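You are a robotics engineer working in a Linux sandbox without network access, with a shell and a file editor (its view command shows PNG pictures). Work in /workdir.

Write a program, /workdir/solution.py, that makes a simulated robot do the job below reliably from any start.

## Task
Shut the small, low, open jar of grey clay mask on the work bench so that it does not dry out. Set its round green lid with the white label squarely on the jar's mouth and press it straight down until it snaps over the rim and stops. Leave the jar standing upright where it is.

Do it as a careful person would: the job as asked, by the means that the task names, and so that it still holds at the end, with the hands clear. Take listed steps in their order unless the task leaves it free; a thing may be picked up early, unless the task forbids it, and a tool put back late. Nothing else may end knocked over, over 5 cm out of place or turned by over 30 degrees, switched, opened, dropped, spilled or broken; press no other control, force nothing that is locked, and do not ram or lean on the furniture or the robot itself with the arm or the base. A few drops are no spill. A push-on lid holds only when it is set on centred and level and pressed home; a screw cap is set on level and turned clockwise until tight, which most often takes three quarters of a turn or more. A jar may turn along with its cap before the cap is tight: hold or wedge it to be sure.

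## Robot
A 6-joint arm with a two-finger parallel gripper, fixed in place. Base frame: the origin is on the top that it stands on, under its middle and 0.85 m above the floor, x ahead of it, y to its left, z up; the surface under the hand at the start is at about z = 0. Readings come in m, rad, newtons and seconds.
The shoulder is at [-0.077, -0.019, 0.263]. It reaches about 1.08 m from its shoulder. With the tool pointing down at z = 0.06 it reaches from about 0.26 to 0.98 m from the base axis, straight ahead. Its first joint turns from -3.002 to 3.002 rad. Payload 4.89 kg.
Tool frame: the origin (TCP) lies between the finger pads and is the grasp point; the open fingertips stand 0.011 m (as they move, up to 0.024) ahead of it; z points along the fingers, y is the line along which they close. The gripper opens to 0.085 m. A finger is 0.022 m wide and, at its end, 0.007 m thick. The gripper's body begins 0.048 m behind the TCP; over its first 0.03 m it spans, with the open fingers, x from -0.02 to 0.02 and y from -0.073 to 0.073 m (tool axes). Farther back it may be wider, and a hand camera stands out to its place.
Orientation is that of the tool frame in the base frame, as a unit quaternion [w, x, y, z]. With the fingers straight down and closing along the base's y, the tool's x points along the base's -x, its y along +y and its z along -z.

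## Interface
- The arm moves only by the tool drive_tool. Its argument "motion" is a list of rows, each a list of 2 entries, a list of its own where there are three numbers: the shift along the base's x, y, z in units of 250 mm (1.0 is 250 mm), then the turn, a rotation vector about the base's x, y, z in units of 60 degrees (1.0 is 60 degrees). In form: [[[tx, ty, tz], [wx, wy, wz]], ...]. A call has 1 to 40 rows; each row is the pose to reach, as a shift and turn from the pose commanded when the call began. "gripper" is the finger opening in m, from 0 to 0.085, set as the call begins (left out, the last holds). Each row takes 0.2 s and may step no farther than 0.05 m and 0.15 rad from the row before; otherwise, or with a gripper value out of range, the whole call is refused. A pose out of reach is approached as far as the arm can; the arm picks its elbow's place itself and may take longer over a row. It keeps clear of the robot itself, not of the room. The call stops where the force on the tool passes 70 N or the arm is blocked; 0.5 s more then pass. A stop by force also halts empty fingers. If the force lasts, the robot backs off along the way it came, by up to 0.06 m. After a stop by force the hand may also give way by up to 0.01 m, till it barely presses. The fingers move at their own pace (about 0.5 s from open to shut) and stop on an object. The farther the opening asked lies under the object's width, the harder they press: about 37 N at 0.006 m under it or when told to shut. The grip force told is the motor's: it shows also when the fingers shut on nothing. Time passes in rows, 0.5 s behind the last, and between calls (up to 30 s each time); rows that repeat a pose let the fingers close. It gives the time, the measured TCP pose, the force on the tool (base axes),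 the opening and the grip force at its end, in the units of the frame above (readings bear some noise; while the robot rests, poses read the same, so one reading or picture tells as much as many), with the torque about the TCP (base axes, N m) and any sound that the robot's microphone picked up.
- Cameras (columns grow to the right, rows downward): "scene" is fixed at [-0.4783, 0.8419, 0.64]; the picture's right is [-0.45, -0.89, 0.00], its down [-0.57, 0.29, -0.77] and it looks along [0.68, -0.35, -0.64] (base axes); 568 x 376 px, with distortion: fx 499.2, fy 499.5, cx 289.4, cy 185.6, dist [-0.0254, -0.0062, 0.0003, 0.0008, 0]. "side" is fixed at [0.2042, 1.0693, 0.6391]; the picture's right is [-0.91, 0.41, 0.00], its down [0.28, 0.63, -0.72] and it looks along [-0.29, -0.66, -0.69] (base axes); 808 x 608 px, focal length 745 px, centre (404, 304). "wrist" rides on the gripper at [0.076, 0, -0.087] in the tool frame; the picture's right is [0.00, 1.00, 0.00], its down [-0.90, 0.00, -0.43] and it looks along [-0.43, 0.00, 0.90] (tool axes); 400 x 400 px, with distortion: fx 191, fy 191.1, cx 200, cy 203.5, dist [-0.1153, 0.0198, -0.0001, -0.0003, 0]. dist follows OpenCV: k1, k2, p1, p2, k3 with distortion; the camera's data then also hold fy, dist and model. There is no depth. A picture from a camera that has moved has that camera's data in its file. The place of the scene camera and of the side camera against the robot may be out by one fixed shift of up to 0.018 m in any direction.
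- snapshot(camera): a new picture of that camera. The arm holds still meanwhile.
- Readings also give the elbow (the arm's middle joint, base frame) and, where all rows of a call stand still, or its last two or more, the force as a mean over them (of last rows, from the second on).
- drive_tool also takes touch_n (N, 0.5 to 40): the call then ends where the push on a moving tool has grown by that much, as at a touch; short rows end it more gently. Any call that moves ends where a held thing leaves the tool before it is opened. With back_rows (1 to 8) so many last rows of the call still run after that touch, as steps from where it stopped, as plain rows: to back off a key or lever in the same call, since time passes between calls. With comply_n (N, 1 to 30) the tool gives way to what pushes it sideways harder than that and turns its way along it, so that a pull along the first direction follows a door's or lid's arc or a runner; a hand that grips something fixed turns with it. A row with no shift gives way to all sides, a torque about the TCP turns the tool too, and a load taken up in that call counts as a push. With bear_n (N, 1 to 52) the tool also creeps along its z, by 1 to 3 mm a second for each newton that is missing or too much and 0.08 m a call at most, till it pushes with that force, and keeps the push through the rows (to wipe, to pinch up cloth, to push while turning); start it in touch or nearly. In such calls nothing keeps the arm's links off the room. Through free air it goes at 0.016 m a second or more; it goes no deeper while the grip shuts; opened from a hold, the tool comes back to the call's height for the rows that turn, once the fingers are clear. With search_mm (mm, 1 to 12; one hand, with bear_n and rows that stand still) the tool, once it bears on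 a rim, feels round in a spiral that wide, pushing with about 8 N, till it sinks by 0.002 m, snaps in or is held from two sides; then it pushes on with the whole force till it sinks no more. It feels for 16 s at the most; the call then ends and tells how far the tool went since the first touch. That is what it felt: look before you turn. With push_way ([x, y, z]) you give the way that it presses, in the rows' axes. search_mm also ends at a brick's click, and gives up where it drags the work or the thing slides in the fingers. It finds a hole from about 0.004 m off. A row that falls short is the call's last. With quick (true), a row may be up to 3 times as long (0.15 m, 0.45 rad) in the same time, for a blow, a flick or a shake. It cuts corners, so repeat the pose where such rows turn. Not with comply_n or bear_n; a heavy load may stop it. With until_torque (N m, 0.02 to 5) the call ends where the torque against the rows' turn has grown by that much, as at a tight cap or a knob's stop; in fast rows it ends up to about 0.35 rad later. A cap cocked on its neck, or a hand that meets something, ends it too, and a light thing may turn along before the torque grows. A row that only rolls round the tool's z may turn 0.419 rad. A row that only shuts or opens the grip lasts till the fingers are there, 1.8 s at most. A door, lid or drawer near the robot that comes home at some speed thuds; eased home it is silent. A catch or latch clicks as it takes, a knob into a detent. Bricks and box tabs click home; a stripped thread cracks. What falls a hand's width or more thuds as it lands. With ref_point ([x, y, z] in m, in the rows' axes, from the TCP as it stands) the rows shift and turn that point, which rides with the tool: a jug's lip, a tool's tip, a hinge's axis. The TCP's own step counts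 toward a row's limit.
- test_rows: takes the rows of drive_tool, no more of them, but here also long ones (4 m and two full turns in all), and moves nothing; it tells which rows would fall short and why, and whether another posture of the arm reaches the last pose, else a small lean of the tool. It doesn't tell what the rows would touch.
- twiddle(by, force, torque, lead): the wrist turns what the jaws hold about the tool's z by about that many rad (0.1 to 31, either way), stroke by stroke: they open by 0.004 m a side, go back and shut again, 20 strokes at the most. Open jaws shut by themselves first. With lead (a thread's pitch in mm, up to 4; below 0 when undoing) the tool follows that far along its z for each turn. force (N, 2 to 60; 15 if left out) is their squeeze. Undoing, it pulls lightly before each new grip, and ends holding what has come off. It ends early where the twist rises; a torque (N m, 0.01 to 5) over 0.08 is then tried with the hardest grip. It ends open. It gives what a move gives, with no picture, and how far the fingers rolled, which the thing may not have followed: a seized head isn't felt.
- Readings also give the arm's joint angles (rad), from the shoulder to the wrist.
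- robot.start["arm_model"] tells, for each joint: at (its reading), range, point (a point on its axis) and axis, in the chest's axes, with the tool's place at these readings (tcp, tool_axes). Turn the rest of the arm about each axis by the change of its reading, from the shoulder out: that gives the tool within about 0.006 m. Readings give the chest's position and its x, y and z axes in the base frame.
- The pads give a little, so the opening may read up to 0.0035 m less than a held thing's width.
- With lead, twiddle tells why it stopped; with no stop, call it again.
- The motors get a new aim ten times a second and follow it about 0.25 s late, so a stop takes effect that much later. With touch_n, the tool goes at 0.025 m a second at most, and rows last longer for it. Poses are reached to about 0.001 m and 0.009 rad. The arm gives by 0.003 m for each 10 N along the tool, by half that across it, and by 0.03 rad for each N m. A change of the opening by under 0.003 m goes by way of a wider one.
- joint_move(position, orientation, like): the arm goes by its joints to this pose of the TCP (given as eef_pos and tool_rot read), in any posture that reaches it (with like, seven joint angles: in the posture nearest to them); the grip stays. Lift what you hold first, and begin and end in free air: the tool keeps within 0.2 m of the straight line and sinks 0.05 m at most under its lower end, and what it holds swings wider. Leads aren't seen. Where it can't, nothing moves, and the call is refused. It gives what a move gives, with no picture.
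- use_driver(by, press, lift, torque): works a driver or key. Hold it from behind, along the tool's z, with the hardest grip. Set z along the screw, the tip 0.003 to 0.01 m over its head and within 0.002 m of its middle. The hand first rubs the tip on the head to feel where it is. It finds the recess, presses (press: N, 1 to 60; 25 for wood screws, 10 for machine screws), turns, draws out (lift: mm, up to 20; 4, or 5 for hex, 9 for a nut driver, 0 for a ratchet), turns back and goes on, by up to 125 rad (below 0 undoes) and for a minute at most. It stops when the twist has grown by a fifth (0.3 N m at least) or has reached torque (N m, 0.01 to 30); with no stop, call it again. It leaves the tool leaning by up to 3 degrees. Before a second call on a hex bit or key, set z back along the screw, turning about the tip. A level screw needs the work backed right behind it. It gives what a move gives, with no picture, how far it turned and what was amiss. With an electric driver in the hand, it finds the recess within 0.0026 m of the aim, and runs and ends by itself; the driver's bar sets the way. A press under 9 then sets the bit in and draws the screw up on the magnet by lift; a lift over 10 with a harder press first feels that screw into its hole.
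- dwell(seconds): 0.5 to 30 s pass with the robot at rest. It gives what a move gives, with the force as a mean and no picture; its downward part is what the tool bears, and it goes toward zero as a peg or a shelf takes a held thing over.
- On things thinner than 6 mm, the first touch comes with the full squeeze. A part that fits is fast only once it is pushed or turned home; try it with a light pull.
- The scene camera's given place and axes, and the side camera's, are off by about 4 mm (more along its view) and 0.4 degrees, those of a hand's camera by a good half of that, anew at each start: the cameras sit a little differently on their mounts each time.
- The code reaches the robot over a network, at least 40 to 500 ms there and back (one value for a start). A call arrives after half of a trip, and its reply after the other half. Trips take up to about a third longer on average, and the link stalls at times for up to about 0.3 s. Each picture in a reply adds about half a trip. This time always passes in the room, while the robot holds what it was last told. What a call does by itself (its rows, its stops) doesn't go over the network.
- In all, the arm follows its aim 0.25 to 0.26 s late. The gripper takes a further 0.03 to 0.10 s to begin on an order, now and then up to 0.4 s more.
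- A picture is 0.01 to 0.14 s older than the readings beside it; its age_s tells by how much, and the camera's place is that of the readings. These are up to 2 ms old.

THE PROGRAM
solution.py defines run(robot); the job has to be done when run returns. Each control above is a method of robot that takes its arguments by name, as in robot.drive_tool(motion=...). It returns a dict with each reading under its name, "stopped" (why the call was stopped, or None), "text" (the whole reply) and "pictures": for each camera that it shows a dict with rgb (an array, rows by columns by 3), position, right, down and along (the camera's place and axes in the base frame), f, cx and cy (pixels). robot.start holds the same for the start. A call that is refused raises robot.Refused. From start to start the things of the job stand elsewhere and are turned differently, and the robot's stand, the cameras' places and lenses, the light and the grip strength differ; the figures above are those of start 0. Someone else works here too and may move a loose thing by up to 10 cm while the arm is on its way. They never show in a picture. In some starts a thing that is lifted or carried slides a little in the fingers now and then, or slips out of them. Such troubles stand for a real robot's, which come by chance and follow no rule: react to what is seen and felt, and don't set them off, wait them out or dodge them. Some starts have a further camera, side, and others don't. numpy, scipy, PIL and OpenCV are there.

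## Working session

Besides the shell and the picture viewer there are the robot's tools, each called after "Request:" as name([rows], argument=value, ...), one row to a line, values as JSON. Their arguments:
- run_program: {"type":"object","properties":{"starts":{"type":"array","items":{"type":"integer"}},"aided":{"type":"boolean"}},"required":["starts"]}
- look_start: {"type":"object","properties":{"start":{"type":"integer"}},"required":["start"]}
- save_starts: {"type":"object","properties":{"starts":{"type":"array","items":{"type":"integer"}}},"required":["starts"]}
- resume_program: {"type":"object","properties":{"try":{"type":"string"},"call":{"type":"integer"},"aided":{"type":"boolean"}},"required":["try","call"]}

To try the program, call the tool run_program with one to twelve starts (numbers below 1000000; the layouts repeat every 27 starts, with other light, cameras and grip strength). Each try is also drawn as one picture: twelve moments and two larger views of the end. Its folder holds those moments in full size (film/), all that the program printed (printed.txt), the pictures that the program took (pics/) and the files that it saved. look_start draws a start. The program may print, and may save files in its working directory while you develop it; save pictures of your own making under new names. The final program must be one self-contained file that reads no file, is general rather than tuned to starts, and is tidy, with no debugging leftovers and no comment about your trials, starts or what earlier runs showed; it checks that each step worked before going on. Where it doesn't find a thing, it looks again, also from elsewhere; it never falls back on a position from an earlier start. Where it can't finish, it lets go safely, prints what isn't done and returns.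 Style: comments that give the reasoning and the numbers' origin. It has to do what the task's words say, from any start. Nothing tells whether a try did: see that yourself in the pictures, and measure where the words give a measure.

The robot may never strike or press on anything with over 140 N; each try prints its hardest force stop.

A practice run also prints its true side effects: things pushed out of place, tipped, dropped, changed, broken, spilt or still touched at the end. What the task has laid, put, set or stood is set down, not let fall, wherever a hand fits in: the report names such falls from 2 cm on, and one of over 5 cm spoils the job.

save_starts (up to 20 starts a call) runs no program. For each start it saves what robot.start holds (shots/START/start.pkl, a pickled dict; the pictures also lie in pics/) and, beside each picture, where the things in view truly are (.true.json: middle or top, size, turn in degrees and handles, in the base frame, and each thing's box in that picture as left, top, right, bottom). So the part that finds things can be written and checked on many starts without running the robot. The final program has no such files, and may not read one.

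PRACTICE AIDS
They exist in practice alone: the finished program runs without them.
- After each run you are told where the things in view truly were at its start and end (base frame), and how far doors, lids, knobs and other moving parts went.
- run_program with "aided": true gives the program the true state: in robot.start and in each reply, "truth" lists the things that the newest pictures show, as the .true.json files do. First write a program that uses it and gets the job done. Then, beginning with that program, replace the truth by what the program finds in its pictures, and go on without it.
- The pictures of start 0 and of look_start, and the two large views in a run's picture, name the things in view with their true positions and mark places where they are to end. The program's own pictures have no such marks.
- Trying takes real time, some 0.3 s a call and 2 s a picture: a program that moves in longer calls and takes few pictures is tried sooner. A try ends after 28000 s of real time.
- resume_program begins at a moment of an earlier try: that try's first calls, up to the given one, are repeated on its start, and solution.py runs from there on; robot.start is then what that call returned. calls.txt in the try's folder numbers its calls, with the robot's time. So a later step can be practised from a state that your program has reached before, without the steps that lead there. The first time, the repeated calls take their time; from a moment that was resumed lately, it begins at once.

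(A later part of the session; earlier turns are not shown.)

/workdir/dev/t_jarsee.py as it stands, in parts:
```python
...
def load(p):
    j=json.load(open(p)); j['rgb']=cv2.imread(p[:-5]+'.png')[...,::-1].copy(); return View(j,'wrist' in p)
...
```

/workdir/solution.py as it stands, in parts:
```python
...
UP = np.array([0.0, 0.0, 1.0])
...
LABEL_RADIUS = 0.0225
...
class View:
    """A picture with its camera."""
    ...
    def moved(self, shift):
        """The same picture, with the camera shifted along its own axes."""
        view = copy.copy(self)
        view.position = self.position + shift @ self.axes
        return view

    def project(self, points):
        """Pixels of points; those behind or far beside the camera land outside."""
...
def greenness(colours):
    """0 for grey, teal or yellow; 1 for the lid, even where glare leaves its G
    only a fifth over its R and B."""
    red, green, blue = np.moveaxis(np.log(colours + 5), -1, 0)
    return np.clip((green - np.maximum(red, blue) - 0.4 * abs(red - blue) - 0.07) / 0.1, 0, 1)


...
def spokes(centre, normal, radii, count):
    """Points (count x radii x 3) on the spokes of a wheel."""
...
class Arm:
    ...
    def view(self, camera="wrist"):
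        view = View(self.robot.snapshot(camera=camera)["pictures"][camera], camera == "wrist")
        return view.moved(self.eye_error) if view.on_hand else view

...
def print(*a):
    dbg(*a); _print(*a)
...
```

View /tmp/v.png

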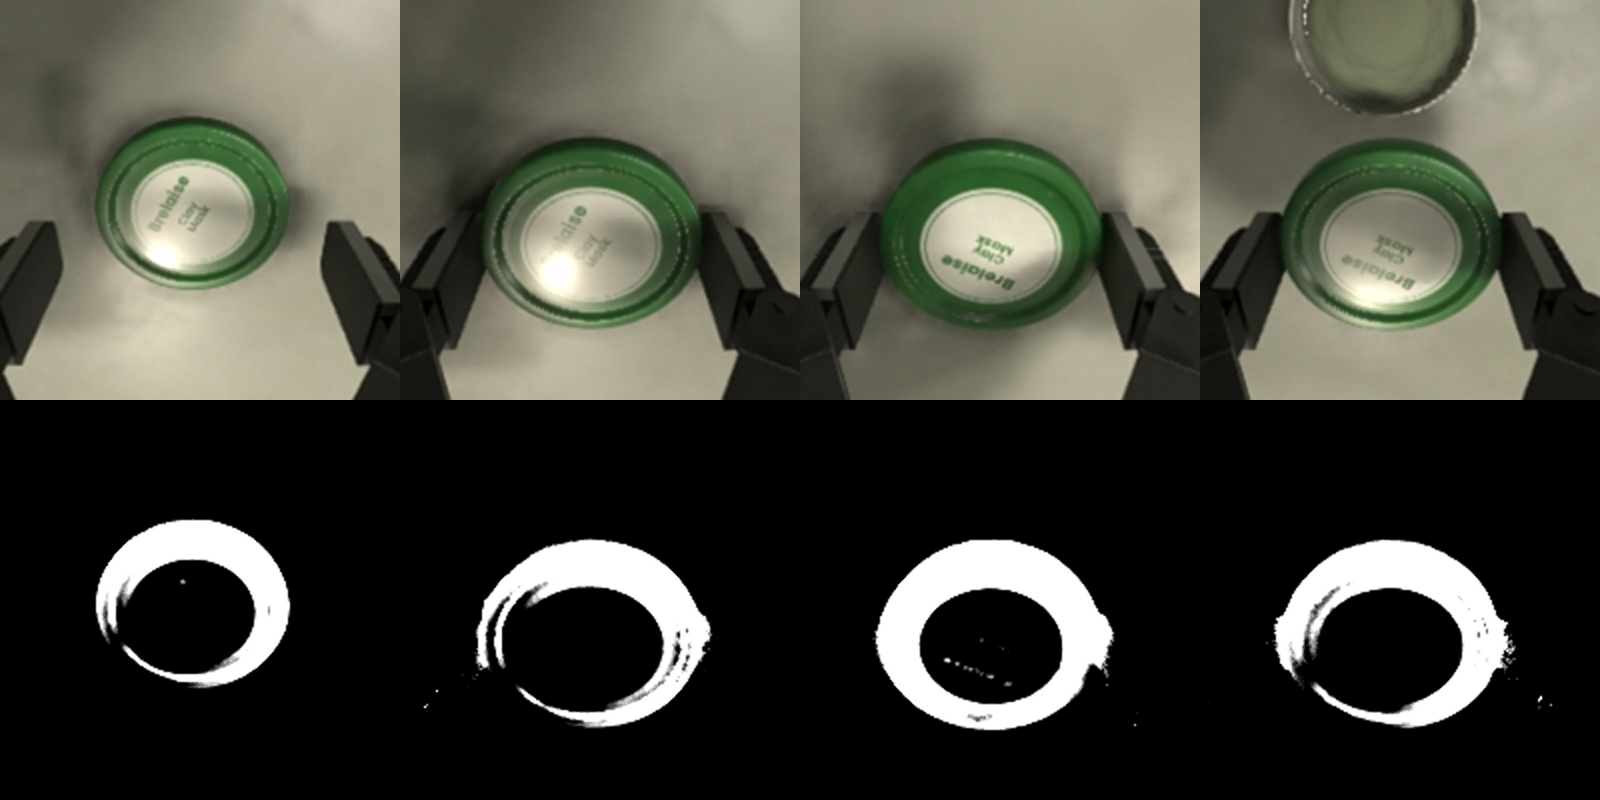

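```bash
cd /workdir; cat > dev/t_glare.py <<'E'
import sys,pickle,glob,numpy as np,cv2,os
sys.path.insert(0,'/workdir')
import solution as S
from solution import *
from multiprocessing import Pool
def fit(view, centre, normal, mode):
    radii = np.arange(0.008, 0.038, 0.0001)
    expected = normal[:2] / normal[2]
    for _ in range(4):
        points = spokes(centre, normal, radii, 90)
        colours = view.colours(points, cv2.INTER_CUBIC)
        fall = -ndimage.gaussian_filter1d(colours[..., 0] + colours[..., 2], 4, order=1)
        if mode == 0:
            behind = ndimage.minimum_filter1d(np.roll(greenness(colours), -35, 1), 40) > 0.5
        else:
            tint = ndimage.gaussian_filter(np.log(colours + 5) @ [-0.5, 1, -0.5], (0.7, 3), mode=("wrap", "nearest"))
            behind = ndimage.minimum_filter1d(np.roll(tint, -35, 1), 40) > np.median(tint[:, :60]) + mode
        steep = fall * behind
        steep[:, -55:] = 0
        found = steep.max(1) > max(1.0, 0.3 * np.median(steep.max(1)))
        if found.sum() < 30: return None, found.sum(), 0
        rays = view.rays(view.project(points[found, steep.argmax(1)[found]]))
        def misses(guess):
            way = np.append(guess[3:], 1.0)
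            along = (guess[:3] - view.position) @ way / (rays @ way)
            hits = view.position + rays * along[:, None]
            return np.r_[np.linalg.norm(hits - guess[:3], axis=1) - LABEL_RADIUS, 0.006 * (guess[3:] - expected)]
        f = least_squares(misses, [*centre, *normal[:2] / normal[2]], loss="cauchy", f_scale=0.0003, x_scale=[0.001] * 3 + [0.03] * 2)
        centre = f.x[:3]; normal = np.append(f.x[3:], 1.0) / np.hypot(1.0, np.hypot(*f.x[3:]))
    return np.r_[centre*1000, np.degrees(normal[:2])], found.sum(), (abs(f.fun) < 0.0005).sum()
MODES=(0,0.06,0.04,0.025)
def one(f):
    out=[]
    for i,r in enumerate(pickle.load(open(f,'rb'))):
        if r.get('call')!='snapshot' or 'wrist' not in r['pictures'] or 'truth' not in r or 'state' not in r: continue
        if r['stack'][-2] not in ('see_lid','pick_up','go_to_jar','set_on','push_on'): continue
        t=[t for t in r['truth'] if t['name']=='lid' and t['centre'][2]<.3]
        if not t or t[0]['tilt']>8: continue
        v=S.View(r['pictures']['wrist'],True).moved(r['state'][0])
        c=np.array(t[0]['centre'])+[0,0,0.004]
        out.append((f[5:-8],i,r['stack'][-2],c*1000,[fit(v,c+[0.002,-0.001,0],UP,m) for m in MODES]))
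    return out
if __name__=='__main__':
    fs=[f for f in sorted(glob.glob('runs/*/log.pkl')) if int(f[5:8])>=20]
    R=sum(Pool(os.cpu_count()).map(one,fs),[])
    pickle.dump(R,open('/tmp/glare.pkl','wb')); print(len(R))
E
nproc; time OMP_NUM_THREADS=1 python3 dev/t_glare.py; cat > /tmp/g.py <<'E'
import pickle,numpy as np
np.set_printoptions(precision=1,suppress=True,linewidth=200)
R=pickle.load(open('/tmp/glare.pkl','rb'))
N=np.array([[f[2] for f in r[4]] for r in R])
print('inliers pct',np.percentile(N,[0,0.5,1,2,5,20,50],axis=0))
for m in (1,2,3):
    D=np.array([r[4][m][0]-r[4][0][0] for r in R if r[4][0][2]>=80 and r[4][m][0] is not None]); print(m,'diff on good: mean',(D.mean(0)*10),'max x10',abs(D).max(0)*10)
for r in sorted(R,key=lambda r:min(f[2] for f in r[4]))[:45]:
    print(r[0],r[1],r[2],' | '.join(f"{f[1]} {f[2]} {None if f[0] is None else f[0]-np.r_[r[3],0,0]}" for f in (r[4][0],r[4][2],r[4][3])))
E
python3 /tmp/g.py
```

```text
2
inliers pct [[ 0.   0.   0.   0. ]
 [47.  49.4 48.  48.4]
 [49.  51.  51.  51. ]
 [52.7 65.  64.7 61.7]
 [69.4 76.2 76.2 76.2]
 [90.  90.  89.  87. ]
 [92.  92.  91.  91. ]]
1 diff on good: mean [-0. -0. -0.  0.  0.] max x10 [ 2.5  2.4  4.8  7.8 14.6]
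2 diff on good: mean [-0. -0. -0. -0.  0.] max x10 [ 2.4  2.4  4.4  7.8 14.3]
3 diff on good: mean [ 0. -0. -0. -0.  0.] max x10 [ 2.8  2.2  4.2  7.4 13.4]
044_start8122 81 see_lid 0 0 None | 0 0 None | 0 0 None
045_start8108 45 pick_up 56 39 [ 0.6 -0.8  1.5 -1.4 -0.8] | 90 58 [ 2.8 -3.2  7.4 -6.  -2.7] | 90 58 [ 2.8 -3.2  7.4 -6.  -2.7]
044_start8108 206 see_lid 57 41 [ 0.2 -4.1  9.8 11.3 -4.5] | 90 65 [-0.2 -0.6 -0.1  0.7 -1.4] | 90 65 [-0.2 -0.6 -0.1  0.7 -1.4]
044_start8122 137 see_lid 51 50 [ 0.2  0.1  0.2 -0.3  0.1] | 72 43 [ 3.2  4.4 -2.4  3.2  4.9] | 74 48 [ 1.8  2.5 -1.1  1.7  3.3]
044_start8122 92 see_lid 51 48 [-0.4 -0.6  0.5 -1.4 -1.5] | 71 46 [ 3.3  4.3 -2.6  3.5  3.2] | 73 44 [ 3.3  4.3 -2.6  3.4  3.4]
044_start8108 179 see_lid 57 46 [-0.4 -0.6  0.4  0.1 -1.1] | 90 65 [-0.5 -0.4 -0.1  0.9 -1.5] | 90 65 [-0.5 -0.4 -0.1  0.9 -1.5]
044_start8122 119 see_lid 51 49 [-0.4 -0.4  0.3 -0.9 -0.9] | 72 46 [ 2.   3.  -1.6  2.4  3.3] | 72 46 [ 1.4  2.3 -1.1  1.7  2.7]
045_start8108 147 go_to_jar 69 46 [ 4.8 -6.3 12.3 -6.5  1.5] | 90 77 [-0.2 -0.3  0.5  0.2 -0.7] | 90 77 [-0.2 -0.3  0.5  0.2 -0.7]
044_start8108 188 see_lid 57 47 [-0.2 -0.9  0.7  1.3 -1.5] | 90 68 [-0.3 -0.6 -0.2  0.6 -1. ] | 90 68 [-0.3 -0.6 -0.2  0.6 -1. ]
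044_start8108 197 see_lid 56 47 [-0.3 -1.   0.1  0.7 -0.8] | 90 67 [-0.4 -0.8 -0.4  0.7 -1.3] | 90 67 [-0.4 -0.8 -0.4  0.7 -1.3]
044_start8122 101 see_lid 51 48 [ 0.1 -0.1  0.3 -0.4 -0.2] | 73 48 [ 2.2  2.9 -1.4  2.3  3.5] | 74 47 [ 2.7  3.4 -1.9  3.2  3.4]
044_start8122 128 see_lid 50 47 [-0.2 -0.4  0.4 -1.2 -1. ] | 72 48 [ 0.9  1.1 -0.6  0.4  0.6] | 74 47 [ 1.1  1.3 -0.6  0.7  0.9]
044_start8122 110 see_lid 51 49 [-0.   0.  -0.  -0.3 -0.7] | 73 48 [ 2.3  3.5 -2.   2.6  3.4] | 73 49 [ 1.9  2.8 -1.6  2.3  2.7]
034_start7003 254 see_lid 73 49 [ 1.8 -0.1  1.1 -1.4 -0.8] | 90 57 [ 1.   0.6  0.2 -0.9  0.7] | 90 57 [ 1.1  0.5  0.3 -1.   0.4]
021_start2008 49 see_lid 90 50 [-0.4  2.3 -3.7 -0.8 -0.3] | 90 50 [-0.4  2.3 -3.7 -0.8 -0.3] | 90 50 [-0.4  2.3 -3.7 -0.8 -0.3]
021_start2008 52 see_lid 90 50 [-0.6  1.9 -2.3 -0.2 -0.1] | 90 50 [-0.6  1.9 -2.3 -0.2 -0.1] | 90 50 [-0.6  1.9 -2.3 -0.2 -0.1]
021_start2008 40 see_lid 90 51 [-0.3  2.5 -4.3 -1.4 -0.7] | 90 51 [-0.3  2.5 -4.3 -1.4 -0.7] | 90 51 [-0.3  2.5 -4.3 -1.4 -0.7]
021_start2008 46 see_lid 90 51 [-0.4  2.2 -3.5 -0.8 -1.1] | 90 51 [-0.4  2.2 -3.5 -0.8 -1.1] | 90 51 [-0.4  2.2 -3.5 -0.8 -1.1]
021_start2008 55 see_lid 90 51 [-0.4  2.4 -3.7 -1.4  0.1] | 90 51 [-0.4  2.4 -3.7 -1.4  0.1] | 90 51 [-0.4  2.4 -3.7 -1.4  0.1]
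034_start7003 53 see_lid 55 52 [ 1.7 -0.5 -1.5  0.3 -0.5] | 55 52 [ 1.7 -0.5 -1.6 -0.  -0.8] | 56 51 [ 1.9 -0.4 -2.4 -1.2 -0.7]
021_start2008 43 see_lid 90 52 [-0.4  2.7 -4.4 -2.1  0.3] | 90 52 [-0.4  2.7 -4.4 -2.1  0.3] | 90 52 [-0.4  2.7 -4.4 -2.1  0.3]
041_start8103 82 see_lid 50 52 [-0.  -1.9 -1.5 -0.4  0.2] | 51 52 [-0.  -1.9 -1.5 -0.4  0.2] | 51 52 [-0.  -1.9 -1.5 -0.4  0.2]
021_start2008 37 see_lid 90 53 [-0.7  2.  -2.3 -1.1  1. ] | 90 53 [-0.7  2.  -2.3 -1.1  1. ] | 90 53 [-0.7  2.  -2.3 -1.1  1. ]
022_start3003 45 pick_up 63 55 [-0.1  1.   0.4  0.   0.1] | 90 71 [-0.4  1.3 -0.1  0.4 -0. ] | 90 71 [-0.4  1.3 -0.1  0.4 -0. ]
045_start8108 40 see_lid 67 56 [-0.1 -0.3  0.5 -0.7 -1.4] | 90 66 [-0.4 -0.  -0.2  0.  -1.2] | 90 66 [-0.4 -0.  -0.2  0.  -1.2]
020_start2001 48 see_lid 70 58 [-0.3  0.1 -0.5  0.4 -0. ] | 90 57 [ 2.7 -2.7  6.4 -4.9 -2.8] | 90 57 [ 2.7 -2.7  6.4 -4.9 -2.8]
022_start3003 48 go_to_jar 71 57 [-0.2  0.9  0.1 -0.1  0.6] | 90 83 [-0.4  1.2 -0.5  0.1  0.2] | 90 82 [-0.4  1.2 -0.5  0.1  0.2]
041_start8107 112 set_on 73 58 [-0.5  0.5  1.3  0.4 -1.1] | 90 68 [-0.2  0.4  0.8  0.2 -0.6] | 90 68 [-0.2  0.4  0.8  0.2 -0.6]
022_start3003 51 set_on 70 59 [-0.6  0.9 -0.3  0.1 -0.2] | 90 83 [-0.7  1.  -0.6  0.2 -0.2] | 90 83 [-0.7  1.  -0.6  0.2 -0.2]
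022_start3007 41 see_lid 90 59 [-0.5 -1.   3.7  6.6 -1. ] | 90 59 [-0.5 -0.9  3.7  6.5 -1.1] | 90 59 [-0.5 -0.9  3.7  6.5 -1.1]
044_start8122 97 see_lid 67 63 [-0.2 -0.7  0.9 -0.2  0.4] | 86 64 [-0.3 -0.8  0.7 -0.6 -0.5] | 85 59 [-0.2 -0.7  0.8 -0.4  0.1]
044_start8122 122 see_lid 68 66 [-0.1 -0.7  0.3 -0.   0.2] | 83 64 [-0.1 -0.7  0.1 -0.3 -0. ] | 84 61 [-0.1 -0.7 -0.  -0.5 -0.6]
044_start8122 90 see_lid 67 65 [-0.3 -1.   0.9  0.9  1.8] | 82 66 [-0.4 -1.1  0.8  0.6  1.3] | 83 62 [-0.4 -1.1  0.8  0.7  1.1]
044_start8122 131 see_lid 68 66 [-0.2 -0.8  0.5  0.   0.3] | 84 66 [-0.3 -0.9  0.3 -0.4 -0.3] | 86 62 [-0.3 -0.9  0.3 -0.3 -0.3]
044_start8122 124 see_lid 67 68 [-0.4 -0.9  0.6 -0.   0.7] | 86 67 [-0.4 -0.9  0.6 -0.   0.2] | 87 63 [-0.4 -0.9  0.6 -0.   0.3]
022_start3003 40 see_lid 74 64 [ 0.6  0.2  0.6 -0.6  0. ] | 90 79 [ 0.5  0.3  0.1 -0.2  0.1] | 90 79 [ 0.5  0.3  0.1 -0.2  0.1]
044_start8122 113 see_lid 69 67 [-0.2 -0.7  0.7  0.4  0.9] | 83 65 [-0.1 -0.6  0.3 -0.4  0.2] | 84 64 [-0.2 -0.7  0.4 -0.2  0.3]
044_start8122 117 see_lid 66 64 [ 0.  -0.4  0.5  0.3  0.6] | 84 67 [-0.  -0.4  0.6  0.3  0.8] | 85 64 [-0.  -0.4  0.6  0.3  0.7]
044_start8122 135 see_lid 66 67 [-0.1 -0.5  0.4  0.3  0.7] | 84 68 [-0.1 -0.5  0.3  0.1  0.3] | 83 64 [-0.1 -0.6  0.4  0.   0.6]
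044_start8122 95 see_lid 69 66 [-0.2 -0.8  0.4  0.1  0.2] | 82 65 [-0.3 -0.9 -0.3 -2.2 -2.8] | 82 65 [-0.3 -0.9 -0.2 -1.9 -2.6]
044_start8122 104 see_lid 69 67 [-0.1 -0.5  0.2 -0.1  0. ] | 84 66 [-0.1 -0.6 -0.1 -1.1 -1.2] | 83 65 [-0.1 -0.6  0.1 -0.6 -0.7]
044_start8122 108 see_lid 66 68 [-0.2 -0.6  0.4  0.1  0.5] | 84 69 [-0.2 -0.6  0.3 -0.2  0.2] | 85 65 [-0.2 -0.6  0.3 -0.   0.3]
044_start8122 126 see_lid 67 65 [-0.2 -0.6  0.6  0.5  0.8] | 84 67 [-0.1 -0.6  0.5  0.3  0.4] | 85 67 [-0.1 -0.6  0.5  0.3  0.4]
044_start8122 133 see_lid 67 65 [-0.5 -1.   1.1  0.6  1.1] | 86 69 [-0.5 -1.   1.3  0.8  1.5] | 87 69 [-0.6 -1.1  1.3  1.   1.7]
020_start2001 43 see_lid 81 66 [-0.1 -0.6 -0.5 -0.4 -0.3] | 90 70 [-0.1 -0.5 -0.6 -0.3 -0.4] | 90 70 [-0.1 -0.5 -0.6 -0.3 -0.4]Traceback (most recent call last):
  File "/workdir/dev/t_glare.py", line 46, in <module>
    pickle.dump(R,open('/tmp/glare.pkl','wb')); print(len(R))
                                                ~~~~~^^^^^^^^
  File "/workdir/solution.py", line 1497, in print
    dbg(*a); _print(*a)
    ~~~^^^^
  File "/workdir/solution.py", line 1494, in dbg
    _DBG.append('%3d ' % (len(REC.log) - 1) + ' '.join(map(str, a)))
                              ^^^
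NameError: name 'REC' is not defined

real	0m47.475s
user	1m28.262s
sys	0m3.683s
```

```bash
cd /workdir; python3 - <<'E'
s=open('dev/t_glare.py').read()
s=s.replace("from solution import *","from solution import *\nfrom builtins import print")
s=s.replace("+ mode\n","+ mode[0]\n            behind &= np.arange(len(radii)) < behind.argmax(1)[:, None] + mode[1]\n")
s=s.replace("MODES=(0,0.06,0.04,0.025)","MODES=(0,(0.06,45),(0.04,45),(0.025,45))")
open('dev/t_glare.py','w').write(s)
E
OMP_NUM_THREADS=1 python3 dev/t_glare.py; sed -i 's/(r\[4\]\[0\],r\[4\]\[2\],r\[4\]\[3\])/(r[4][0],r[4][1],r[4][2],r[4][3])/' /tmp/g.py; python3 /tmp/g.py | grep -v "044_start8122 1[0-3]"
```

```text
1085
inliers pct [[ 0.   0.   0.   0. ]
 [47.  41.4 40.8 36.4]
 [49.  47.  49.  45. ]
 [52.7 56.7 54.7 48.7]
 [69.4 73.  71.  62. ]
 [90.  78.  75.  68. ]
 [92.  81.  76.  72. ]]
1 diff on good: mean [ 0.  -0.  -0.  -0.1  0. ] max x10 [ 2.5  3.1  6.5  8.5 17. ]
2 diff on good: mean [-0.  -0.  -0.1  0.2  0.2] max x10 [ 3.2  4.3 29.8 56.8 38.3]
3 diff on good: mean [ 0.3  0.5 -4.2  1.2  0.8] max x10 [18.7 46.5 80.7 42.2 91.9]
044_start8122 81 see_lid 0 0 None | 0 0 None | 0 0 None | 0 0 None
044_start8122 92 see_lid 51 48 [-0.4 -0.6  0.5 -1.4 -1.5] | 59 37 [ 0.1  0.1  0.2 -0.5 -0.5] | 72 34 [ 4.2  5.4 -2.7  5.3  5.8] | 71 30 [ 2.2  3.3 -0.   5.3 11.1]
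045_start8108 45 pick_up 56 39 [ 0.6 -0.8  1.5 -1.4 -0.8] | 90 70 [-0.1 -0.1 -0.  -0.4 -0.9] | 87 74 [-0.1  0.  -0.3 -0.1 -0.8] | 86 75 [-0.1  0.  -0.3  0.  -0.8]
044_start8108 206 see_lid 57 41 [ 0.2 -4.1  9.8 11.3 -4.5] | 87 70 [-0.2 -0.7 -0.1  0.3 -0.7] | 88 72 [-0.2 -0.7 -0.1  0.3 -0.7] | 88 71 [-0.1 -0.7 -0.1  0.2 -0.6]
044_start8122 97 see_lid 67 63 [-0.2 -0.7  0.9 -0.2  0.4] | 80 54 [-0.2 -0.7  0.7 -0.4 -0.4] | 80 49 [-0.4 -1.   1.1  0.5  0.8] | 83 42 [-0.1 -0.3 -0.6  0.3  1.2]
034_start7003 53 see_lid 55 52 [ 1.7 -0.5 -1.5  0.3 -0.5] | 54 47 [ 2.  -0.4 -2.4 -0.2 -0.9] | 51 46 [ 1.8 -0.5 -2.1 -0.8 -0.7] | 54 44 [ 2.3 -0.3 -5.   0.  -1.3]
041_start8103 82 see_lid 50 52 [-0.  -1.9 -1.5 -0.4  0.2] | 49 47 [-0.  -1.9 -1.6 -0.5  0.1] | 48 45 [-0.  -1.9 -1.6 -0.5  0.1] | 49 45 [-0.  -1.9 -1.6 -0.5  0.1]
044_start8122 95 see_lid 69 66 [-0.2 -0.8  0.4  0.1  0.2] | 74 53 [-0.3 -1.  -0.3 -1.5 -2.8] | 81 49 [-0.2 -0.9  0.3  0.4  0. ] | 81 45 [-0.1 -0.6 -0.3  0.2  0.2]
044_start8108 179 see_lid 57 46 [-0.4 -0.6  0.4  0.1 -1.1] | 89 72 [-0.5 -0.4 -0.2  0.2 -0.8] | 87 72 [-0.5 -0.5 -0.1  0.  -0.7] | 88 70 [-0.5 -0.4 -0.2  0.1 -0.8]
044_start8122 90 see_lid 67 65 [-0.3 -1.   0.9  0.9  1.8] | 78 56 [-0.4 -1.1  0.7  0.9  1.2] | 80 54 [-0.3 -1.   0.6  0.9  1.1] | 77 46 [-0.3 -0.9  0.3  0.5  1.3]
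045_start8108 147 go_to_jar 69 46 [ 4.8 -6.3 12.3 -6.5  1.5] | 90 82 [-0.2 -0.4  0.5  0.2 -0.6] | 89 81 [-0.2 -0.4  0.5  0.2 -0.6] | 86 78 [-0.2 -0.4  0.5  0.3 -0.6]
021_start2008 43 see_lid 90 52 [-0.4  2.7 -4.4 -2.1  0.3] | 89 47 [-0.6  2.3 -3.1 -1.2  2. ] | 89 55 [-0.1  3.  -5.6 -0.6  2.8] | 90 56 [  3.    9.1 -26.7   2.7  -2.1]
021_start2008 46 see_lid 90 51 [-0.4  2.2 -3.5 -0.8 -1.1] | 88 47 [-0.2  2.8 -5.1 -2.1  0.2] | 89 56 [-0.   3.2 -5.7 -0.4  2.8] | 90 59 [  2.9   8.9 -25.6   2.7  -1.3]
021_start2008 49 see_lid 90 50 [-0.4  2.3 -3.7 -0.8 -0.3] | 88 47 [-0.3  2.8 -4.9 -1.7  0.1] | 89 60 [-0.1  3.1 -5.9 -1.2  1.9] | 90 57 [  3.    9.  -26.3   1.5  -1.1]
021_start2008 55 see_lid 90 51 [-0.4  2.4 -3.7 -1.4  0.1] | 90 47 [-0.4  2.7 -4.5 -2.2  0.5] | 88 60 [ 0.2  3.7 -7.6 -1.6  1.5] | 90 57 [  3.1   9.1 -26.4   1.8  -0.9]
044_start8108 188 see_lid 57 47 [-0.2 -0.9  0.7  1.3 -1.5] | 88 71 [-0.2 -0.7 -0.2  0.2 -0.7] | 87 72 [-0.2 -0.7 -0.3  0.1 -0.6] | 88 71 [-0.2 -0.6 -0.3  0.2 -0.7]
044_start8108 197 see_lid 56 47 [-0.3 -1.   0.1  0.7 -0.8] | 89 72 [-0.4 -0.8 -0.4  0.1 -0.7] | 87 73 [-0.3 -0.8 -0.4  0.1 -0.7] | 89 71 [-0.4 -0.8 -0.4  0.1 -0.7]
044_start8122 88 see_lid 67 67 [-0.2 -0.8  0.9  0.   0.6] | 81 58 [-0.2 -0.7  0.5 -0.2 -0.3] | 81 54 [-0.2 -0.8  0.6  0.  -0. ] | 81 47 [ 0.1 -0.3 -0.8 -0.2 -0.4]
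021_start2008 40 see_lid 90 51 [-0.3  2.5 -4.3 -1.4 -0.7] | 89 48 [-0.4  2.7 -4.4 -2.   1.2] | 88 56 [-0.   3.  -5.4  0.   2.9] | 90 57 [  3.6  10.3 -30.7   3.1  -3.4]
021_start2008 37 see_lid 90 53 [-0.7  2.  -2.3 -1.1  1. ] | 89 49 [-0.6  2.2 -2.8 -1.7  1.5] | 89 61 [ 0.   3.  -5.8 -0.1  1.6] | 87 60 [  1.9   6.1 -16.2   0.1   2.3]
034_start7003 254 see_lid 73 49 [ 1.8 -0.1  1.1 -1.4 -0.8] | 87 73 [ 0.8  0.7 -0.1 -0.5  0.3] | 87 71 [ 0.8  0.7 -0.1 -0.5  0.6] | 88 69 [ 0.4  0.8 -0.5 -0.3  0.8]
044_start8122 99 see_lid 67 66 [-0.2 -0.7  0.5  0.5  1.1] | 77 59 [-0.2 -0.7  0.1  0.3  0.4] | 79 55 [-0.2 -0.7  0.1  0.7  0.2] | 80 49 [-0.1 -0.5 -0.3  0.4 -0. ]
021_start2008 52 see_lid 90 50 [-0.6  1.9 -2.3 -0.2 -0.1] | 90 51 [-0.5  2.4 -3.5 -1.6  0.7] | 89 58 [-0.   3.2 -5.9  0.2  2.7] | 90 60 [  3.    9.2 -26.8   3.7  -1.7]
022_start3003 45 pick_up 63 55 [-0.1  1.   0.4  0.   0.1] | 87 78 [-0.4  1.3 -0.2  0.4 -0.1] | 86 82 [-0.4  1.3 -0.2  0.4 -0. ] | 86 86 [-0.4  1.3 -0.2  0.5 -0. ]
045_start8108 40 see_lid 67 56 [-0.1 -0.3  0.5 -0.7 -1.4] | 86 70 [-0.4 -0.1 -0.3  0.2 -0.5] | 86 72 [-0.4 -0.1 -0.3  0.2 -0.5] | 84 67 [-0.4 -0.1 -0.3  0.2 -0.5]
022_start3003 48 go_to_jar 71 57 [-0.2  0.9  0.1 -0.1  0.6] | 87 78 [-0.4  1.2 -0.4  0.   0.3] | 87 79 [-0.4  1.2 -0.5  0.1  0.3] | 82 71 [-0.4  1.2 -0.5  0.1  0.2]
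038_start8103 75 set_on 90 91 [ 0.4  0.3 -0.1  2.1  0.3] | 82 77 [ 0.4  0.3 -0.1  2.   0.3] | 83 74 [ 0.4  0.3 -0.1  2.   0.2] | 74 57 [ 0.4  0.4 -0.2  1.8 -1.2]
020_start2001 48 see_lid 70 58 [-0.3  0.1 -0.5  0.4 -0. ] | 89 76 [-0.3  0.1 -0.5  0.4  0.1] | 87 80 [-0.3  0.1 -0.5  0.5  0.1] | 87 86 [-0.3  0.1 -0.5  0.3  0. ]
```

```bash
cd /workdir; sed -i 's/MODES=(0,(0.06,45),(0.04,45),(0.025,45))/MODES=(0,(0.06,60),(0.06,72),(0.08,60))/' dev/t_glare.py; OMP_NUM_THREADS=1 python3 dev/t_glare.py; python3 /tmp/g.py | grep -v "044_start8122 1[0-3]" | cut -c1-200; python3 - <<'E'
import pickle,cv2,numpy as np
ims=[]
for d,i in (('021_start2008',40),('021_start2008',52),('022_start3007',41),('022_start2008',41)):
    L=pickle.load(open(f'/workdir/runs/{d}/log.pkl','rb'))
    while L[i].get('call')!='snapshot': i-=1
    ims.append(cv2.resize(L[i]['pictures']['wrist']['rgb'][120:280,120:280,::-1],None,fx=2.5,fy=2.5,interpolation=cv2.INTER_CUBIC))
cv2.imwrite('/tmp/v.png',np.hstack(ims))
E
```

```text
1085
inliers pct [[ 0.   0.   0.   0. ]
 [47.  40.8 41.7 39.8]
 [49.  47.  47.  51. ]
 [52.7 57.  56.7 56.7]
 [69.4 72.2 71.  74. ]
 [90.  78.  78.  81. ]
 [92.  80.  80.  83. ]]
1 diff on good: mean [ 0.  -0.  -0.  -0.1  0. ] max x10 [ 2.5  4.2  5.4  8.5 17. ]
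2 diff on good: mean [ 0.  -0.  -0.  -0.1  0. ] max x10 [ 2.5  4.2  5.4  8.5 17. ]
3 diff on good: mean [ 0.  -0.  -0.  -0.1  0. ] max x10 [ 3.   2.5  5.2  8.  14.2]
044_start8122 81 see_lid 0 0 None | 0 0 None | 0 0 None | 0 0 None
044_start8122 92 see_lid 51 48 [-0.4 -0.6  0.5 -1.4 -1.5] | 59 36 [ 0.4  0.5  0.  -0.3  0.2] | 59 36 [ 0.4  0.5  0.  -0.3  0.2] | 47 36 [-0.8 -1.4  0.9 -1.5 -2.7]
045_start8108 45 pick_up 56 39 [ 0.6 -0.8  1.5 -1.4 -0.8] | 90 67 [-0.  -0.1  0.1 -0.6 -1.1] | 90 59 [ 3.  -3.3  7.6 -6.  -2.5] | 84 62 [ 0.3 -0.5  1.  -1.5 -1.1]
044_start8108 206 see_lid 57 41 [ 0.2 -4.1  9.8 11.3 -4.5] | 88 67 [-0.2 -0.6 -0.1  0.4 -0.9] | 88 62 [-0.2 -0.6 -0.2  0.7 -1.3] | 90 68 [-0.2 -0.6 -0.2  0.5 -1. ]
021_start2008 55 see_lid 90 51 [-0.4  2.4 -3.7 -1.4  0.1] | 90 45 [-0.4  2.5 -4.  -1.9  0.6] | 90 45 [-0.4  2.5 -4.  -1.9  0.6] | 90 53 [-0.3  2.6 -4.5 -1.9 -0. ]
021_start2008 40 see_lid 90 51 [-0.3  2.5 -4.3 -1.4 -0.7] | 90 46 [-0.6  2.  -2.9 -0.8 -0.2] | 90 46 [-0.6  2.  -2.9 -0.8 -0.2] | 89 50 [-0.2  2.9 -5.2 -2.7 -0.3]
044_start8108 179 see_lid 57 46 [-0.4 -0.6  0.4  0.1 -1.1] | 89 69 [-0.5 -0.4 -0.2  0.3 -0.9] | 89 62 [-0.5 -0.3 -0.2  0.6 -1.4] | 90 68 [-0.5 -0.3 -0.2  0.5 -1.4]
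045_start8108 147 go_to_jar 69 46 [ 4.8 -6.3 12.3 -6.5  1.5] | 90 79 [-0.2 -0.4  0.5  0.2 -0.7] | 90 77 [-0.2 -0.3  0.5  0.2 -0.7] | 90 76 [-0.2 -0.3  0.5  0.1 -0.8]
021_start2008 49 see_lid 90 50 [-0.4  2.3 -3.7 -0.8 -0.3] | 90 47 [-0.3  2.6 -4.3 -1.8  0.3] | 90 47 [-0.3  2.6 -4.3 -1.8  0.3] | 89 51 [-0.6  1.8 -2.3 -0.4 -0.4]
034_start7003 53 see_lid 55 52 [ 1.7 -0.5 -1.5  0.3 -0.5] | 54 47 [ 2.  -0.4 -2.4 -0.2 -0.9] | 54 47 [ 2.  -0.4 -2.4 -0.2 -0.9] | 54 50 [ 2.  -0.4 -2.5 -0.2 -0.8]
041_start8103 82 see_lid 50 52 [-0.  -1.9 -1.5 -0.4  0.2] | 49 47 [-0.  -1.9 -1.6 -0.5  0.1] | 49 47 [-0.  -1.9 -1.6 -0.5  0.1] | 48 47 [-0.  -1.9 -1.6 -0.5  0.1]
044_start8108 188 see_lid 57 47 [-0.2 -0.9  0.7  1.3 -1.5] | 88 68 [-0.2 -0.6 -0.3  0.4 -0.8] | 88 64 [-0.3 -0.6 -0.3  0.6 -1. ] | 90 71 [-0.3 -0.6 -0.3  0.4 -0.8]
044_start8108 197 see_lid 56 47 [-0.3 -1.   0.1  0.7 -0.8] | 89 69 [-0.4 -0.8 -0.5  0.2 -0.9] | 89 64 [-0.4 -0.7 -0.4  0.7 -1.3] | 90 69 [-0.4 -0.8 -0.4  0.4 -1. ]
021_start2008 37 see_lid 90 53 [-0.7  2.  -2.3 -1.1  1. ] | 88 48 [-0.5  2.2 -3.2 -1.3  0.1] | 88 48 [-0.5  2.2 -3.2 -1.3  0.1] | 89 55 [-0.8  1.6 -1.3 -0.2  0.6]
021_start2008 43 see_lid 90 52 [-0.4  2.7 -4.4 -2.1  0.3] | 89 48 [-0.5  2.4 -3.6 -1.4  1.1] | 89 48 [-0.5  2.4 -3.6 -1.4  1.1] | 90 53 [-0.6  2.2 -2.9 -1.5  0.8]
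021_start2008 46 see_lid 90 51 [-0.4  2.2 -3.5 -0.8 -1.1] | 88 49 [-0.4  2.5 -3.9 -1.3  0.2] | 88 49 [-0.4  2.5 -3.9 -1.3  0.2] | 89 51 [-0.4  2.2 -3.4 -1.1 -0.1]
021_start2008 52 see_lid 90 50 [-0.6  1.9 -2.3 -0.2 -0.1] | 89 49 [-0.7  2.  -2.5 -1.2  0.6] | 89 49 [-0.7  2.  -2.5 -1.2  0.6] | 89 53 [-0.8  1.5 -1.2  0.8 -0.2]
034_start7003 254 see_lid 73 49 [ 1.8 -0.1  1.1 -1.4 -0.8] | 87 73 [ 0.8  0.7 -0.1 -0.5  0.3] | 87 64 [ 0.7  0.7 -0.3 -0.7 -0.1] | 77 61 [ 1.2  0.4  0.4 -0.8  0.2]
044_start8122 95 see_lid 69 66 [-0.2 -0.8  0.4  0.1  0.2] | 75 51 [-0.3 -0.9 -0.4 -2.1 -3.2] | 75 51 [-0.3 -0.9 -0.4 -2.1 -3.2] | 70 59 [-0.2 -0.7  0.2 -0.5 -0.4]
020_start2001 48 see_lid 70 58 [-0.3  0.1 -0.5  0.4 -0. ] | 89 68 [-0.3  0.1 -0.5  0.4  0.1] | 89 54 [ 5.1 -5.2  9.7 -4.7  2.4] | 90 66 [-0.2 -0.  -0.3  0.2  0.2]
044_start8122 97 see_lid 67 63 [-0.2 -0.7  0.9 -0.2  0.4] | 80 54 [-0.2 -0.7  0.7 -0.5 -0.6] | 80 54 [-0.2 -0.7  0.7 -0.5 -0.6] | 64 54 [-0.2 -0.6  0.8 -0.1  0.3]
022_start3003 45 pick_up 63 55 [-0.1  1.   0.4  0.   0.1] | 87 76 [-0.4  1.3 -0.2  0.3 -0.1] | 87 68 [-0.4  1.3 -0.1  0.3 -0. ] | 89 75 [-0.4  1.3 -0.1  0.2 -0.1]
044_start8122 90 see_lid 67 65 [-0.3 -1.   0.9  0.9  1.8] | 78 56 [-0.4 -1.1  0.7  0.9  1.2] | 78 56 [-0.4 -1.1  0.7  0.9  1.2] | 64 57 [-0.4 -1.1  0.9  0.9  1.4]
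045_start8108 40 see_lid 67 56 [-0.1 -0.3  0.5 -0.7 -1.4] | 86 68 [-0.4 -0.  -0.3  0.2 -0.7] | 86 61 [-0.4 -0.  -0.2  0.  -1.2] | 87 64 [-0.4 -0.  -0.2 -0.1 -1. ]
022_start3003 48 go_to_jar 71 57 [-0.2  0.9  0.1 -0.1  0.6] | 87 78 [-0.4  1.2 -0.4  0.   0.3] | 87 78 [-0.4  1.2 -0.4  0.   0.3] | 87 77 [-0.4  1.2 -0.4  0.   0.2]
044_start8122 99 see_lid 67 66 [-0.2 -0.7  0.5  0.5  1.1] | 77 59 [-0.2 -0.7  0.1  0.3  0.4] | 77 59 [-0.2 -0.7  0.1  0.3  0.4] | 64 57 [-0.2 -0.7  0.3  0.3  0.7]
041_start8107 112 set_on 73 58 [-0.5  0.5  1.3  0.4 -1.1] | 82 63 [ 0.   0.4  0.4  0.  -0.5] | 84 59 [-0.1  0.4  0.7  0.2 -0.6] | 83 65 [ 0.   0.4  0.5  0.  -0.5]
044_start8122 88 see_lid 67 67 [-0.2 -0.8  0.9  0.   0.6] | 81 59 [-0.2 -0.7  0.5 -0.3 -0.3] | 81 59 [-0.2 -0.7  0.5 -0.3 -0.3] | 69 58 [-0.2 -0.8  0.5 -0.4 -0.6]
022_start3003 51 set_on 70 59 [-0.6  0.9 -0.3  0.1 -0.2] | 86 78 [-0.7  1.  -0.6  0.2 -0.2] | 86 77 [-0.7  1.  -0.6  0.2 -0.2] | 88 79 [-0.7  1.  -0.5  0.1 -0.2]
022_start3007 41 see_lid 90 59 [-0.5 -1.   3.7  6.6 -1. ] | 83 68 [-0.4  0.4 -0.1 -0.  -0.2] | 83 67 [-0.4  0.4 -0.   0.  -0.2] | 86 71 [-0.4  0.4 -0.   0.  -0.1]
```

View /tmp/v.png

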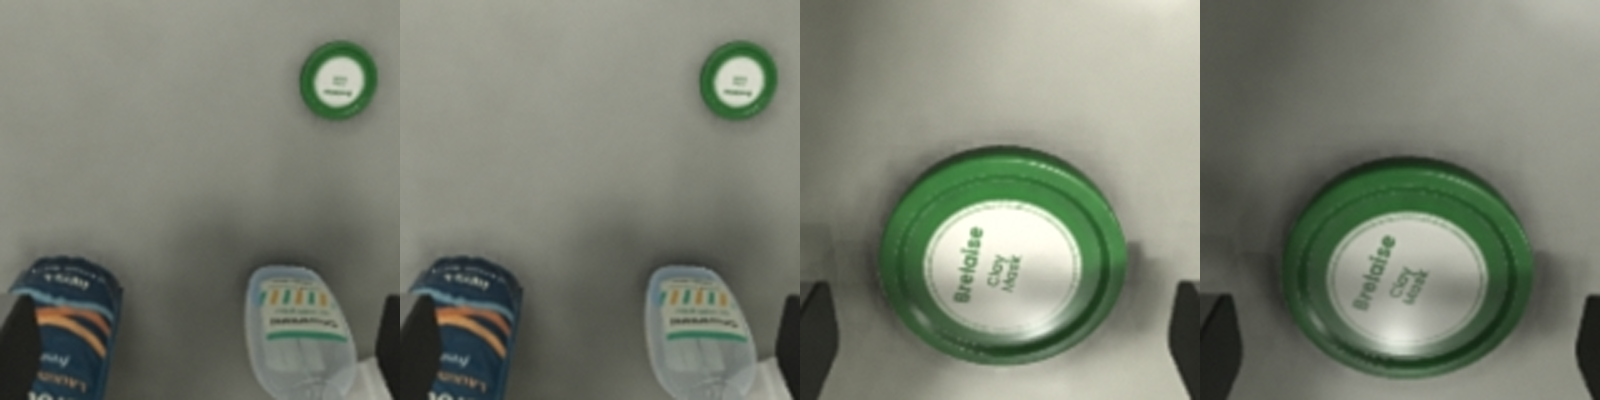

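```bash
cd /workdir; python3 - <<'E'
s=open('dev/t_glare.py').read()
s=s.replace("for _ in range(4):","for slack in (mode[2] if mode else [1]*4):")
s=s.replace("            behind &= np.arange","            behind &= abs(radii - LABEL_RADIUS) < slack\n            behind &= np.arange")
s=s.replace("MODES=(0,(0.06,60),(0.06,72),(0.08,60))","MODES=(0,(0.06,999,(0.015,0.006,0.003,0.003)),(0.06,45,(0.015,0.006,0.003,0.003)),(0.06,45,(0.015,0.008,0.004,0.002)))")
s=s.replace("c+[0.002,-0.001,0]","c+OFF")
s=s.replace("MODES=(0,","OFF=eval(sys.argv[1])\nMODES=(0,",1)
open('dev/t_glare.py','w').write(s)
E
for off in "[0.002,-0.001,0]" "[-0.005,0.006,0.004]"; do OMP_NUM_THREADS=1 python3 dev/t_glare.py $off; python3 /tmp/g.py | grep -v -e "044_start8122 1[0-3]" -e 021_start2008 | cut -c1-200 | head -28; done
```

```text
1085
inliers pct [[ 0.   0.   0.   0. ]
 [47.  50.  50.4 50. ]
 [49.  51.  52.  52.8]
 [52.7 68.  70.7 70. ]
 [69.4 82.  82.  82.2]
 [90.  91.  91.  91. ]
 [92.  92.  92.  92. ]]
1 diff on good: mean [ 0. -0. -0.  0.  0.] max x10 [ 2.1  2.2  4.2  7.7 13.5]
2 diff on good: mean [-0. -0. -0. -0.  0.] max x10 [ 2.2  2.1  3.9  7.  13.3]
3 diff on good: mean [ 0. -0. -0. -0.  0.] max x10 [ 2.2  2.1  3.9  7.  13.3]
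044_start8122 81 see_lid 0 0 None | 0 0 None | 0 0 None | 0 0 None
045_start8108 45 pick_up 56 39 [ 0.6 -0.8  1.5 -1.4 -0.8] | 90 59 [ 2.5 -2.9  6.9 -6.  -3.3] | 73 72 [-0.1 -0.  -0.2 -0.2 -0.9] | 70 72 [-0.1  0.  -0.2 -0.2 -0.9]
044_start8108 206 see_lid 57 41 [ 0.2 -4.1  9.8 11.3 -4.5] | 90 76 [-0.2 -0.7 -0.1  0.3 -0.7] | 90 76 [-0.2 -0.7 -0.1  0.3 -0.7] | 76 76 [-0.1 -0.8  0.   0.1 -0.5]
044_start8108 179 see_lid 57 46 [-0.4 -0.6  0.4  0.1 -1.1] | 90 76 [-0.5 -0.4 -0.2  0.2 -0.9] | 90 76 [-0.5 -0.4 -0.2  0.2 -0.9] | 74 76 [-0.5 -0.5 -0.1  0.  -0.5]
045_start8108 147 go_to_jar 69 46 [ 4.8 -6.3 12.3 -6.5  1.5] | 90 82 [-0.2 -0.3  0.5  0.2 -0.7] | 90 82 [-0.2 -0.4  0.5  0.2 -0.6] | 81 83 [-0.2 -0.4  0.5  0.2 -0.6]
044_start8108 188 see_lid 57 47 [-0.2 -0.9  0.7  1.3 -1.5] | 89 76 [-0.2 -0.6 -0.3  0.2 -0.8] | 89 76 [-0.2 -0.6 -0.3  0.2 -0.7] | 74 76 [-0.2 -0.7 -0.2  0.1 -0.5]
044_start8108 197 see_lid 56 47 [-0.3 -1.   0.1  0.7 -0.8] | 90 76 [-0.4 -0.8 -0.4  0.1 -0.8] | 90 76 [-0.4 -0.8 -0.4  0.1 -0.8] | 74 76 [-0.3 -0.9 -0.3 -0.1 -0.5]
044_start8122 92 see_lid 51 48 [-0.4 -0.6  0.5 -1.4 -1.5] | 49 49 [-0.3 -0.5  0.4 -1.3 -1.3] | 49 49 [-0.5 -0.7  0.6 -1.4 -1.6] | 49 49 [-0.3 -0.5  0.5 -1.3 -1.3]
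034_start7003 254 see_lid 73 49 [ 1.8 -0.1  1.1 -1.4 -0.8] | 88 73 [ 0.9  0.6  0.1 -0.6  0.2] | 88 76 [ 0.9  0.6  0.1 -0.7  0.3] | 88 76 [ 0.9  0.6  0.1 -0.7  0.3]
034_start7003 53 see_lid 55 52 [ 1.7 -0.5 -1.5  0.3 -0.5] | 55 52 [ 1.7 -0.5 -1.6 -0.  -0.8] | 55 52 [ 1.8 -0.4 -1.8 -0.1 -0.5] | 55 52 [ 1.8 -0.4 -1.8 -0.1 -0.5]
041_start8103 82 see_lid 50 52 [-0.  -1.9 -1.5 -0.4  0.2] | 51 53 [-0.  -1.9 -1.6 -0.4  0.2] | 51 53 [-0.  -1.9 -1.6 -0.4  0.2] | 51 53 [-0.  -1.9 -1.6 -0.4  0.2]
022_start3003 45 pick_up 63 55 [-0.1  1.   0.4  0.   0.1] | 88 83 [-0.4  1.3 -0.1  0.3 -0. ] | 88 83 [-0.4  1.3 -0.2  0.3 -0.1] | 82 83 [-0.4  1.3 -0.2  0.4 -0.1]
045_start8108 40 see_lid 67 56 [-0.1 -0.3  0.5 -0.7 -1.4] | 88 75 [-0.4 -0.1 -0.3  0.1 -0.6] | 88 75 [-0.4 -0.1 -0.3  0.1 -0.5] | 73 75 [-0.4 -0.1 -0.3  0.3 -0.3]
022_start3003 48 go_to_jar 71 57 [-0.2  0.9  0.1 -0.1  0.6] | 90 83 [-0.4  1.2 -0.4  0.   0.3] | 90 83 [-0.4  1.2 -0.4  0.   0.3] | 81 83 [-0.4  1.2 -0.4  0.1  0.3]
020_start2001 48 see_lid 70 58 [-0.3  0.1 -0.5  0.4 -0. ] | 90 59 [ 2.7 -2.8  6.5 -5.2 -2.5] | 79 79 [-0.3  0.1 -0.5  0.5  0.1] | 77 79 [-0.3  0.1 -0.5  0.5  0.1]
041_start8107 112 set_on 73 58 [-0.5  0.5  1.3  0.4 -1.1] | 83 76 [ 0.1  0.4  0.3 -0.1 -0.4] | 83 76 [ 0.1  0.4  0.3 -0.2 -0.5] | 74 76 [ 0.2  0.4  0.1 -0.3 -0.3]
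022_start3003 51 set_on 70 59 [-0.6  0.9 -0.3  0.1 -0.2] | 90 83 [-0.7  1.  -0.6  0.1 -0.2] | 90 83 [-0.7  1.  -0.6  0.1 -0.2] | 83 84 [-0.7  1.  -0.6  0.2 -0.2]
022_start3007 41 see_lid 90 59 [-0.5 -1.   3.7  6.6 -1. ] | 90 59 [-0.5 -0.9  3.7  6.5 -1.1] | 90 81 [-0.4  0.4 -0.1  0.  -0.2] | 81 83 [-0.4  0.4 -0.  -0.1 -0.1]
1085
inliers pct [[ 0.   0.   0.   0. ]
 [41.9 49.  49.4 50. ]
 [48.  51.8 52.  53. ]
 [52.  59.  66.7 67. ]
 [67.2 81.  81.  82. ]
 [90.  91.  91.  91. ]
 [92.  92.  92.  92. ]]
1 diff on good: mean [-0. -0.  0.  0.  0.] max x10 [ 2.5  1.8  3.1  8.4 11.9]
2 diff on good: mean [-0.  0.  0.  0.  0.] max x10 [ 2.8  1.9  9.1 12.6 12.2]
3 diff on good: mean [-0.  -0.   0.   0.   0.1] max x10 [ 2.8  1.9  9.1 12.6 12.2]
044_start8122 81 see_lid 0 0 None | 0 0 None | 0 0 None | 0 0 None
044_start8108 197 see_lid 50 34 [  3.3  -8.3  21.4  27.1 -23.1] | 90 76 [-0.4 -0.8 -0.4  0.2 -0.8] | 89 76 [-0.4 -0.8 -0.4  0.1 -0.8] | 74 76 [-0.3 -0.9 -0.3 -0.1 -0.5]
044_start8108 179 see_lid 53 36 [ 0.1 -3.9 10.7 12.1 -8.4] | 90 76 [-0.5 -0.4 -0.2  0.2 -0.8] | 90 61 [-0.3 -3.1  6.6  8.5 -0. ] | 90 62 [-0.3 -3.6  7.2  8.2  0.7]
044_start8108 188 see_lid 56 39 [ 0.2 -3.8  9.3 11.2 -5. ] | 90 63 [-0.  -4.3  7.9  7.8  2. ] | 89 76 [-0.2 -0.6 -0.3  0.2 -0.7] | 74 76 [-0.2 -0.7 -0.2  0.1 -0.4]
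044_start8108 206 see_lid 57 39 [ 0.1 -3.2  7.9  9.7 -5.1] | 90 61 [-0.  -3.   6.1  8.6 -0.9] | 90 76 [-0.2 -0.7 -0.1  0.3 -0.7] | 76 76 [-0.1 -0.8  0.   0.2 -0.4]
045_start8108 45 pick_up 57 39 [ 0.7 -0.9  1.7 -1.5 -0.8] | 90 60 [ 2.6 -3.   7.1 -6.1 -3.1] | 73 72 [-0.1 -0.  -0.1 -0.3 -0.9] | 70 72 [-0.1 -0.  -0.1 -0.2 -0.8]
041_start8107 112 set_on 67 46 [-4.2  1.3  8.6  0.8 -7.5] | 85 54 [-8.1  2.3 12.6  6.6 -2.1] | 83 76 [ 0.2  0.4  0.2 -0.2 -0.4] | 74 76 [ 0.2  0.4  0.1 -0.3 -0.3]
045_start8108 147 go_to_jar 69 46 [ 4.8 -6.3 12.4 -6.6  1.7] | 90 82 [-0.2 -0.3  0.5  0.2 -0.7] | 90 82 [-0.2 -0.3  0.5  0.2 -0.7] | 81 83 [-0.2 -0.4  0.5  0.3 -0.6]
034_start7003 254 see_lid 73 48 [ 1.8 -0.1  1.  -1.4 -0.9] | 88 77 [ 1.   0.6  0.1 -0.7  0.2] | 88 75 [ 0.8  0.6 -0.  -0.5  0.2] | 88 75 [ 0.8  0.6 -0.  -0.5  0.2]
044_start8122 92 see_lid 51 48 [-0.5 -0.7  0.6 -1.4 -1.6] | 49 49 [-0.4 -0.6  0.5 -1.4 -1.4] | 49 49 [-0.4 -0.6  0.6 -1.4 -1.4] | 48 49 [-0.4 -0.6  0.5 -1.2 -1.5]
034_start7003 53 see_lid 55 52 [ 1.6 -0.5 -1.3 -0.6 -0.2] | 55 52 [ 1.9 -0.4 -2.4 -0.9 -1.3] | 55 50 [ 1.9 -0.4 -2.5 -0.3 -1.2] | 55 50 [ 1.9 -0.4 -2.5 -0.3 -1.2]
041_start8103 82 see_lid 50 52 [-0.  -1.9 -1.6 -0.4  0.2] | 51 53 [ 0.  -1.8 -1.7 -0.4  0.2] | 51 53 [-0.  -1.9 -1.6 -0.4  0.2] | 51 53 [-0.  -1.9 -1.6 -0.4  0.2]
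022_start3003 45 pick_up 63 55 [-0.3  1.1  0.2  0.2  0.1] | 88 83 [-0.4  1.3 -0.1  0.4 -0.1] | 88 83 [-0.4  1.3 -0.1  0.3 -0.1] | 82 83 [-0.4  1.3 -0.2  0.4 -0. ]
041_start8107 109 go_to_jar 82 69 [-0.4  0.5 -0.2  0.1 -0.3] | 90 55 [-8.5  2.4 11.7  6.7 -1.4] | 90 81 [-0.1  0.5 -0.7 -0.3 -0.3] | 80 81 [-0.1  0.5 -0.8 -0.4 -0.3]
045_start8108 40 see_lid 67 56 [-0.2 -0.3  0.5 -0.6 -1.3] | 90 59 [ 3.  -3.9  9.8 -7.3 -0.9] | 90 61 [-0.4  0.1  1.9  2.7 -9.4] | 90 65 [-0.4 -0.   2.1  3.8 -8.9]
022_start3003 48 go_to_jar 71 57 [-0.1  0.9  0.2 -0.3  0.5] | 90 83 [-0.4  1.2 -0.4 -0.   0.2] | 90 83 [-0.4  1.2 -0.4  0.   0.3] | 81 83 [-0.4  1.2 -0.4  0.1  0.3]
037_start7003 67 see_lid 90 76 [ 0.5 -0.1 -0.1  0.1 -0.5] | 90 83 [ 0.5 -0.1 -0.2 -0.2 -0.4] | 90 57 [ 0.4 -1.7  4.2  7.1 -1.5] | 90 57 [ 0.4 -2.1  5.   7.  -0.6]
038_start8107 85 see_lid 84 57 [-6.1  2.6  7.4  3.8  1.2] | 90 90 [0.  0.8 0.9 0.1 0. ] | 90 91 [0.  0.8 0.9 0.1 0. ] | 90 91 [0.  0.8 0.9 0.1 0. ]
```

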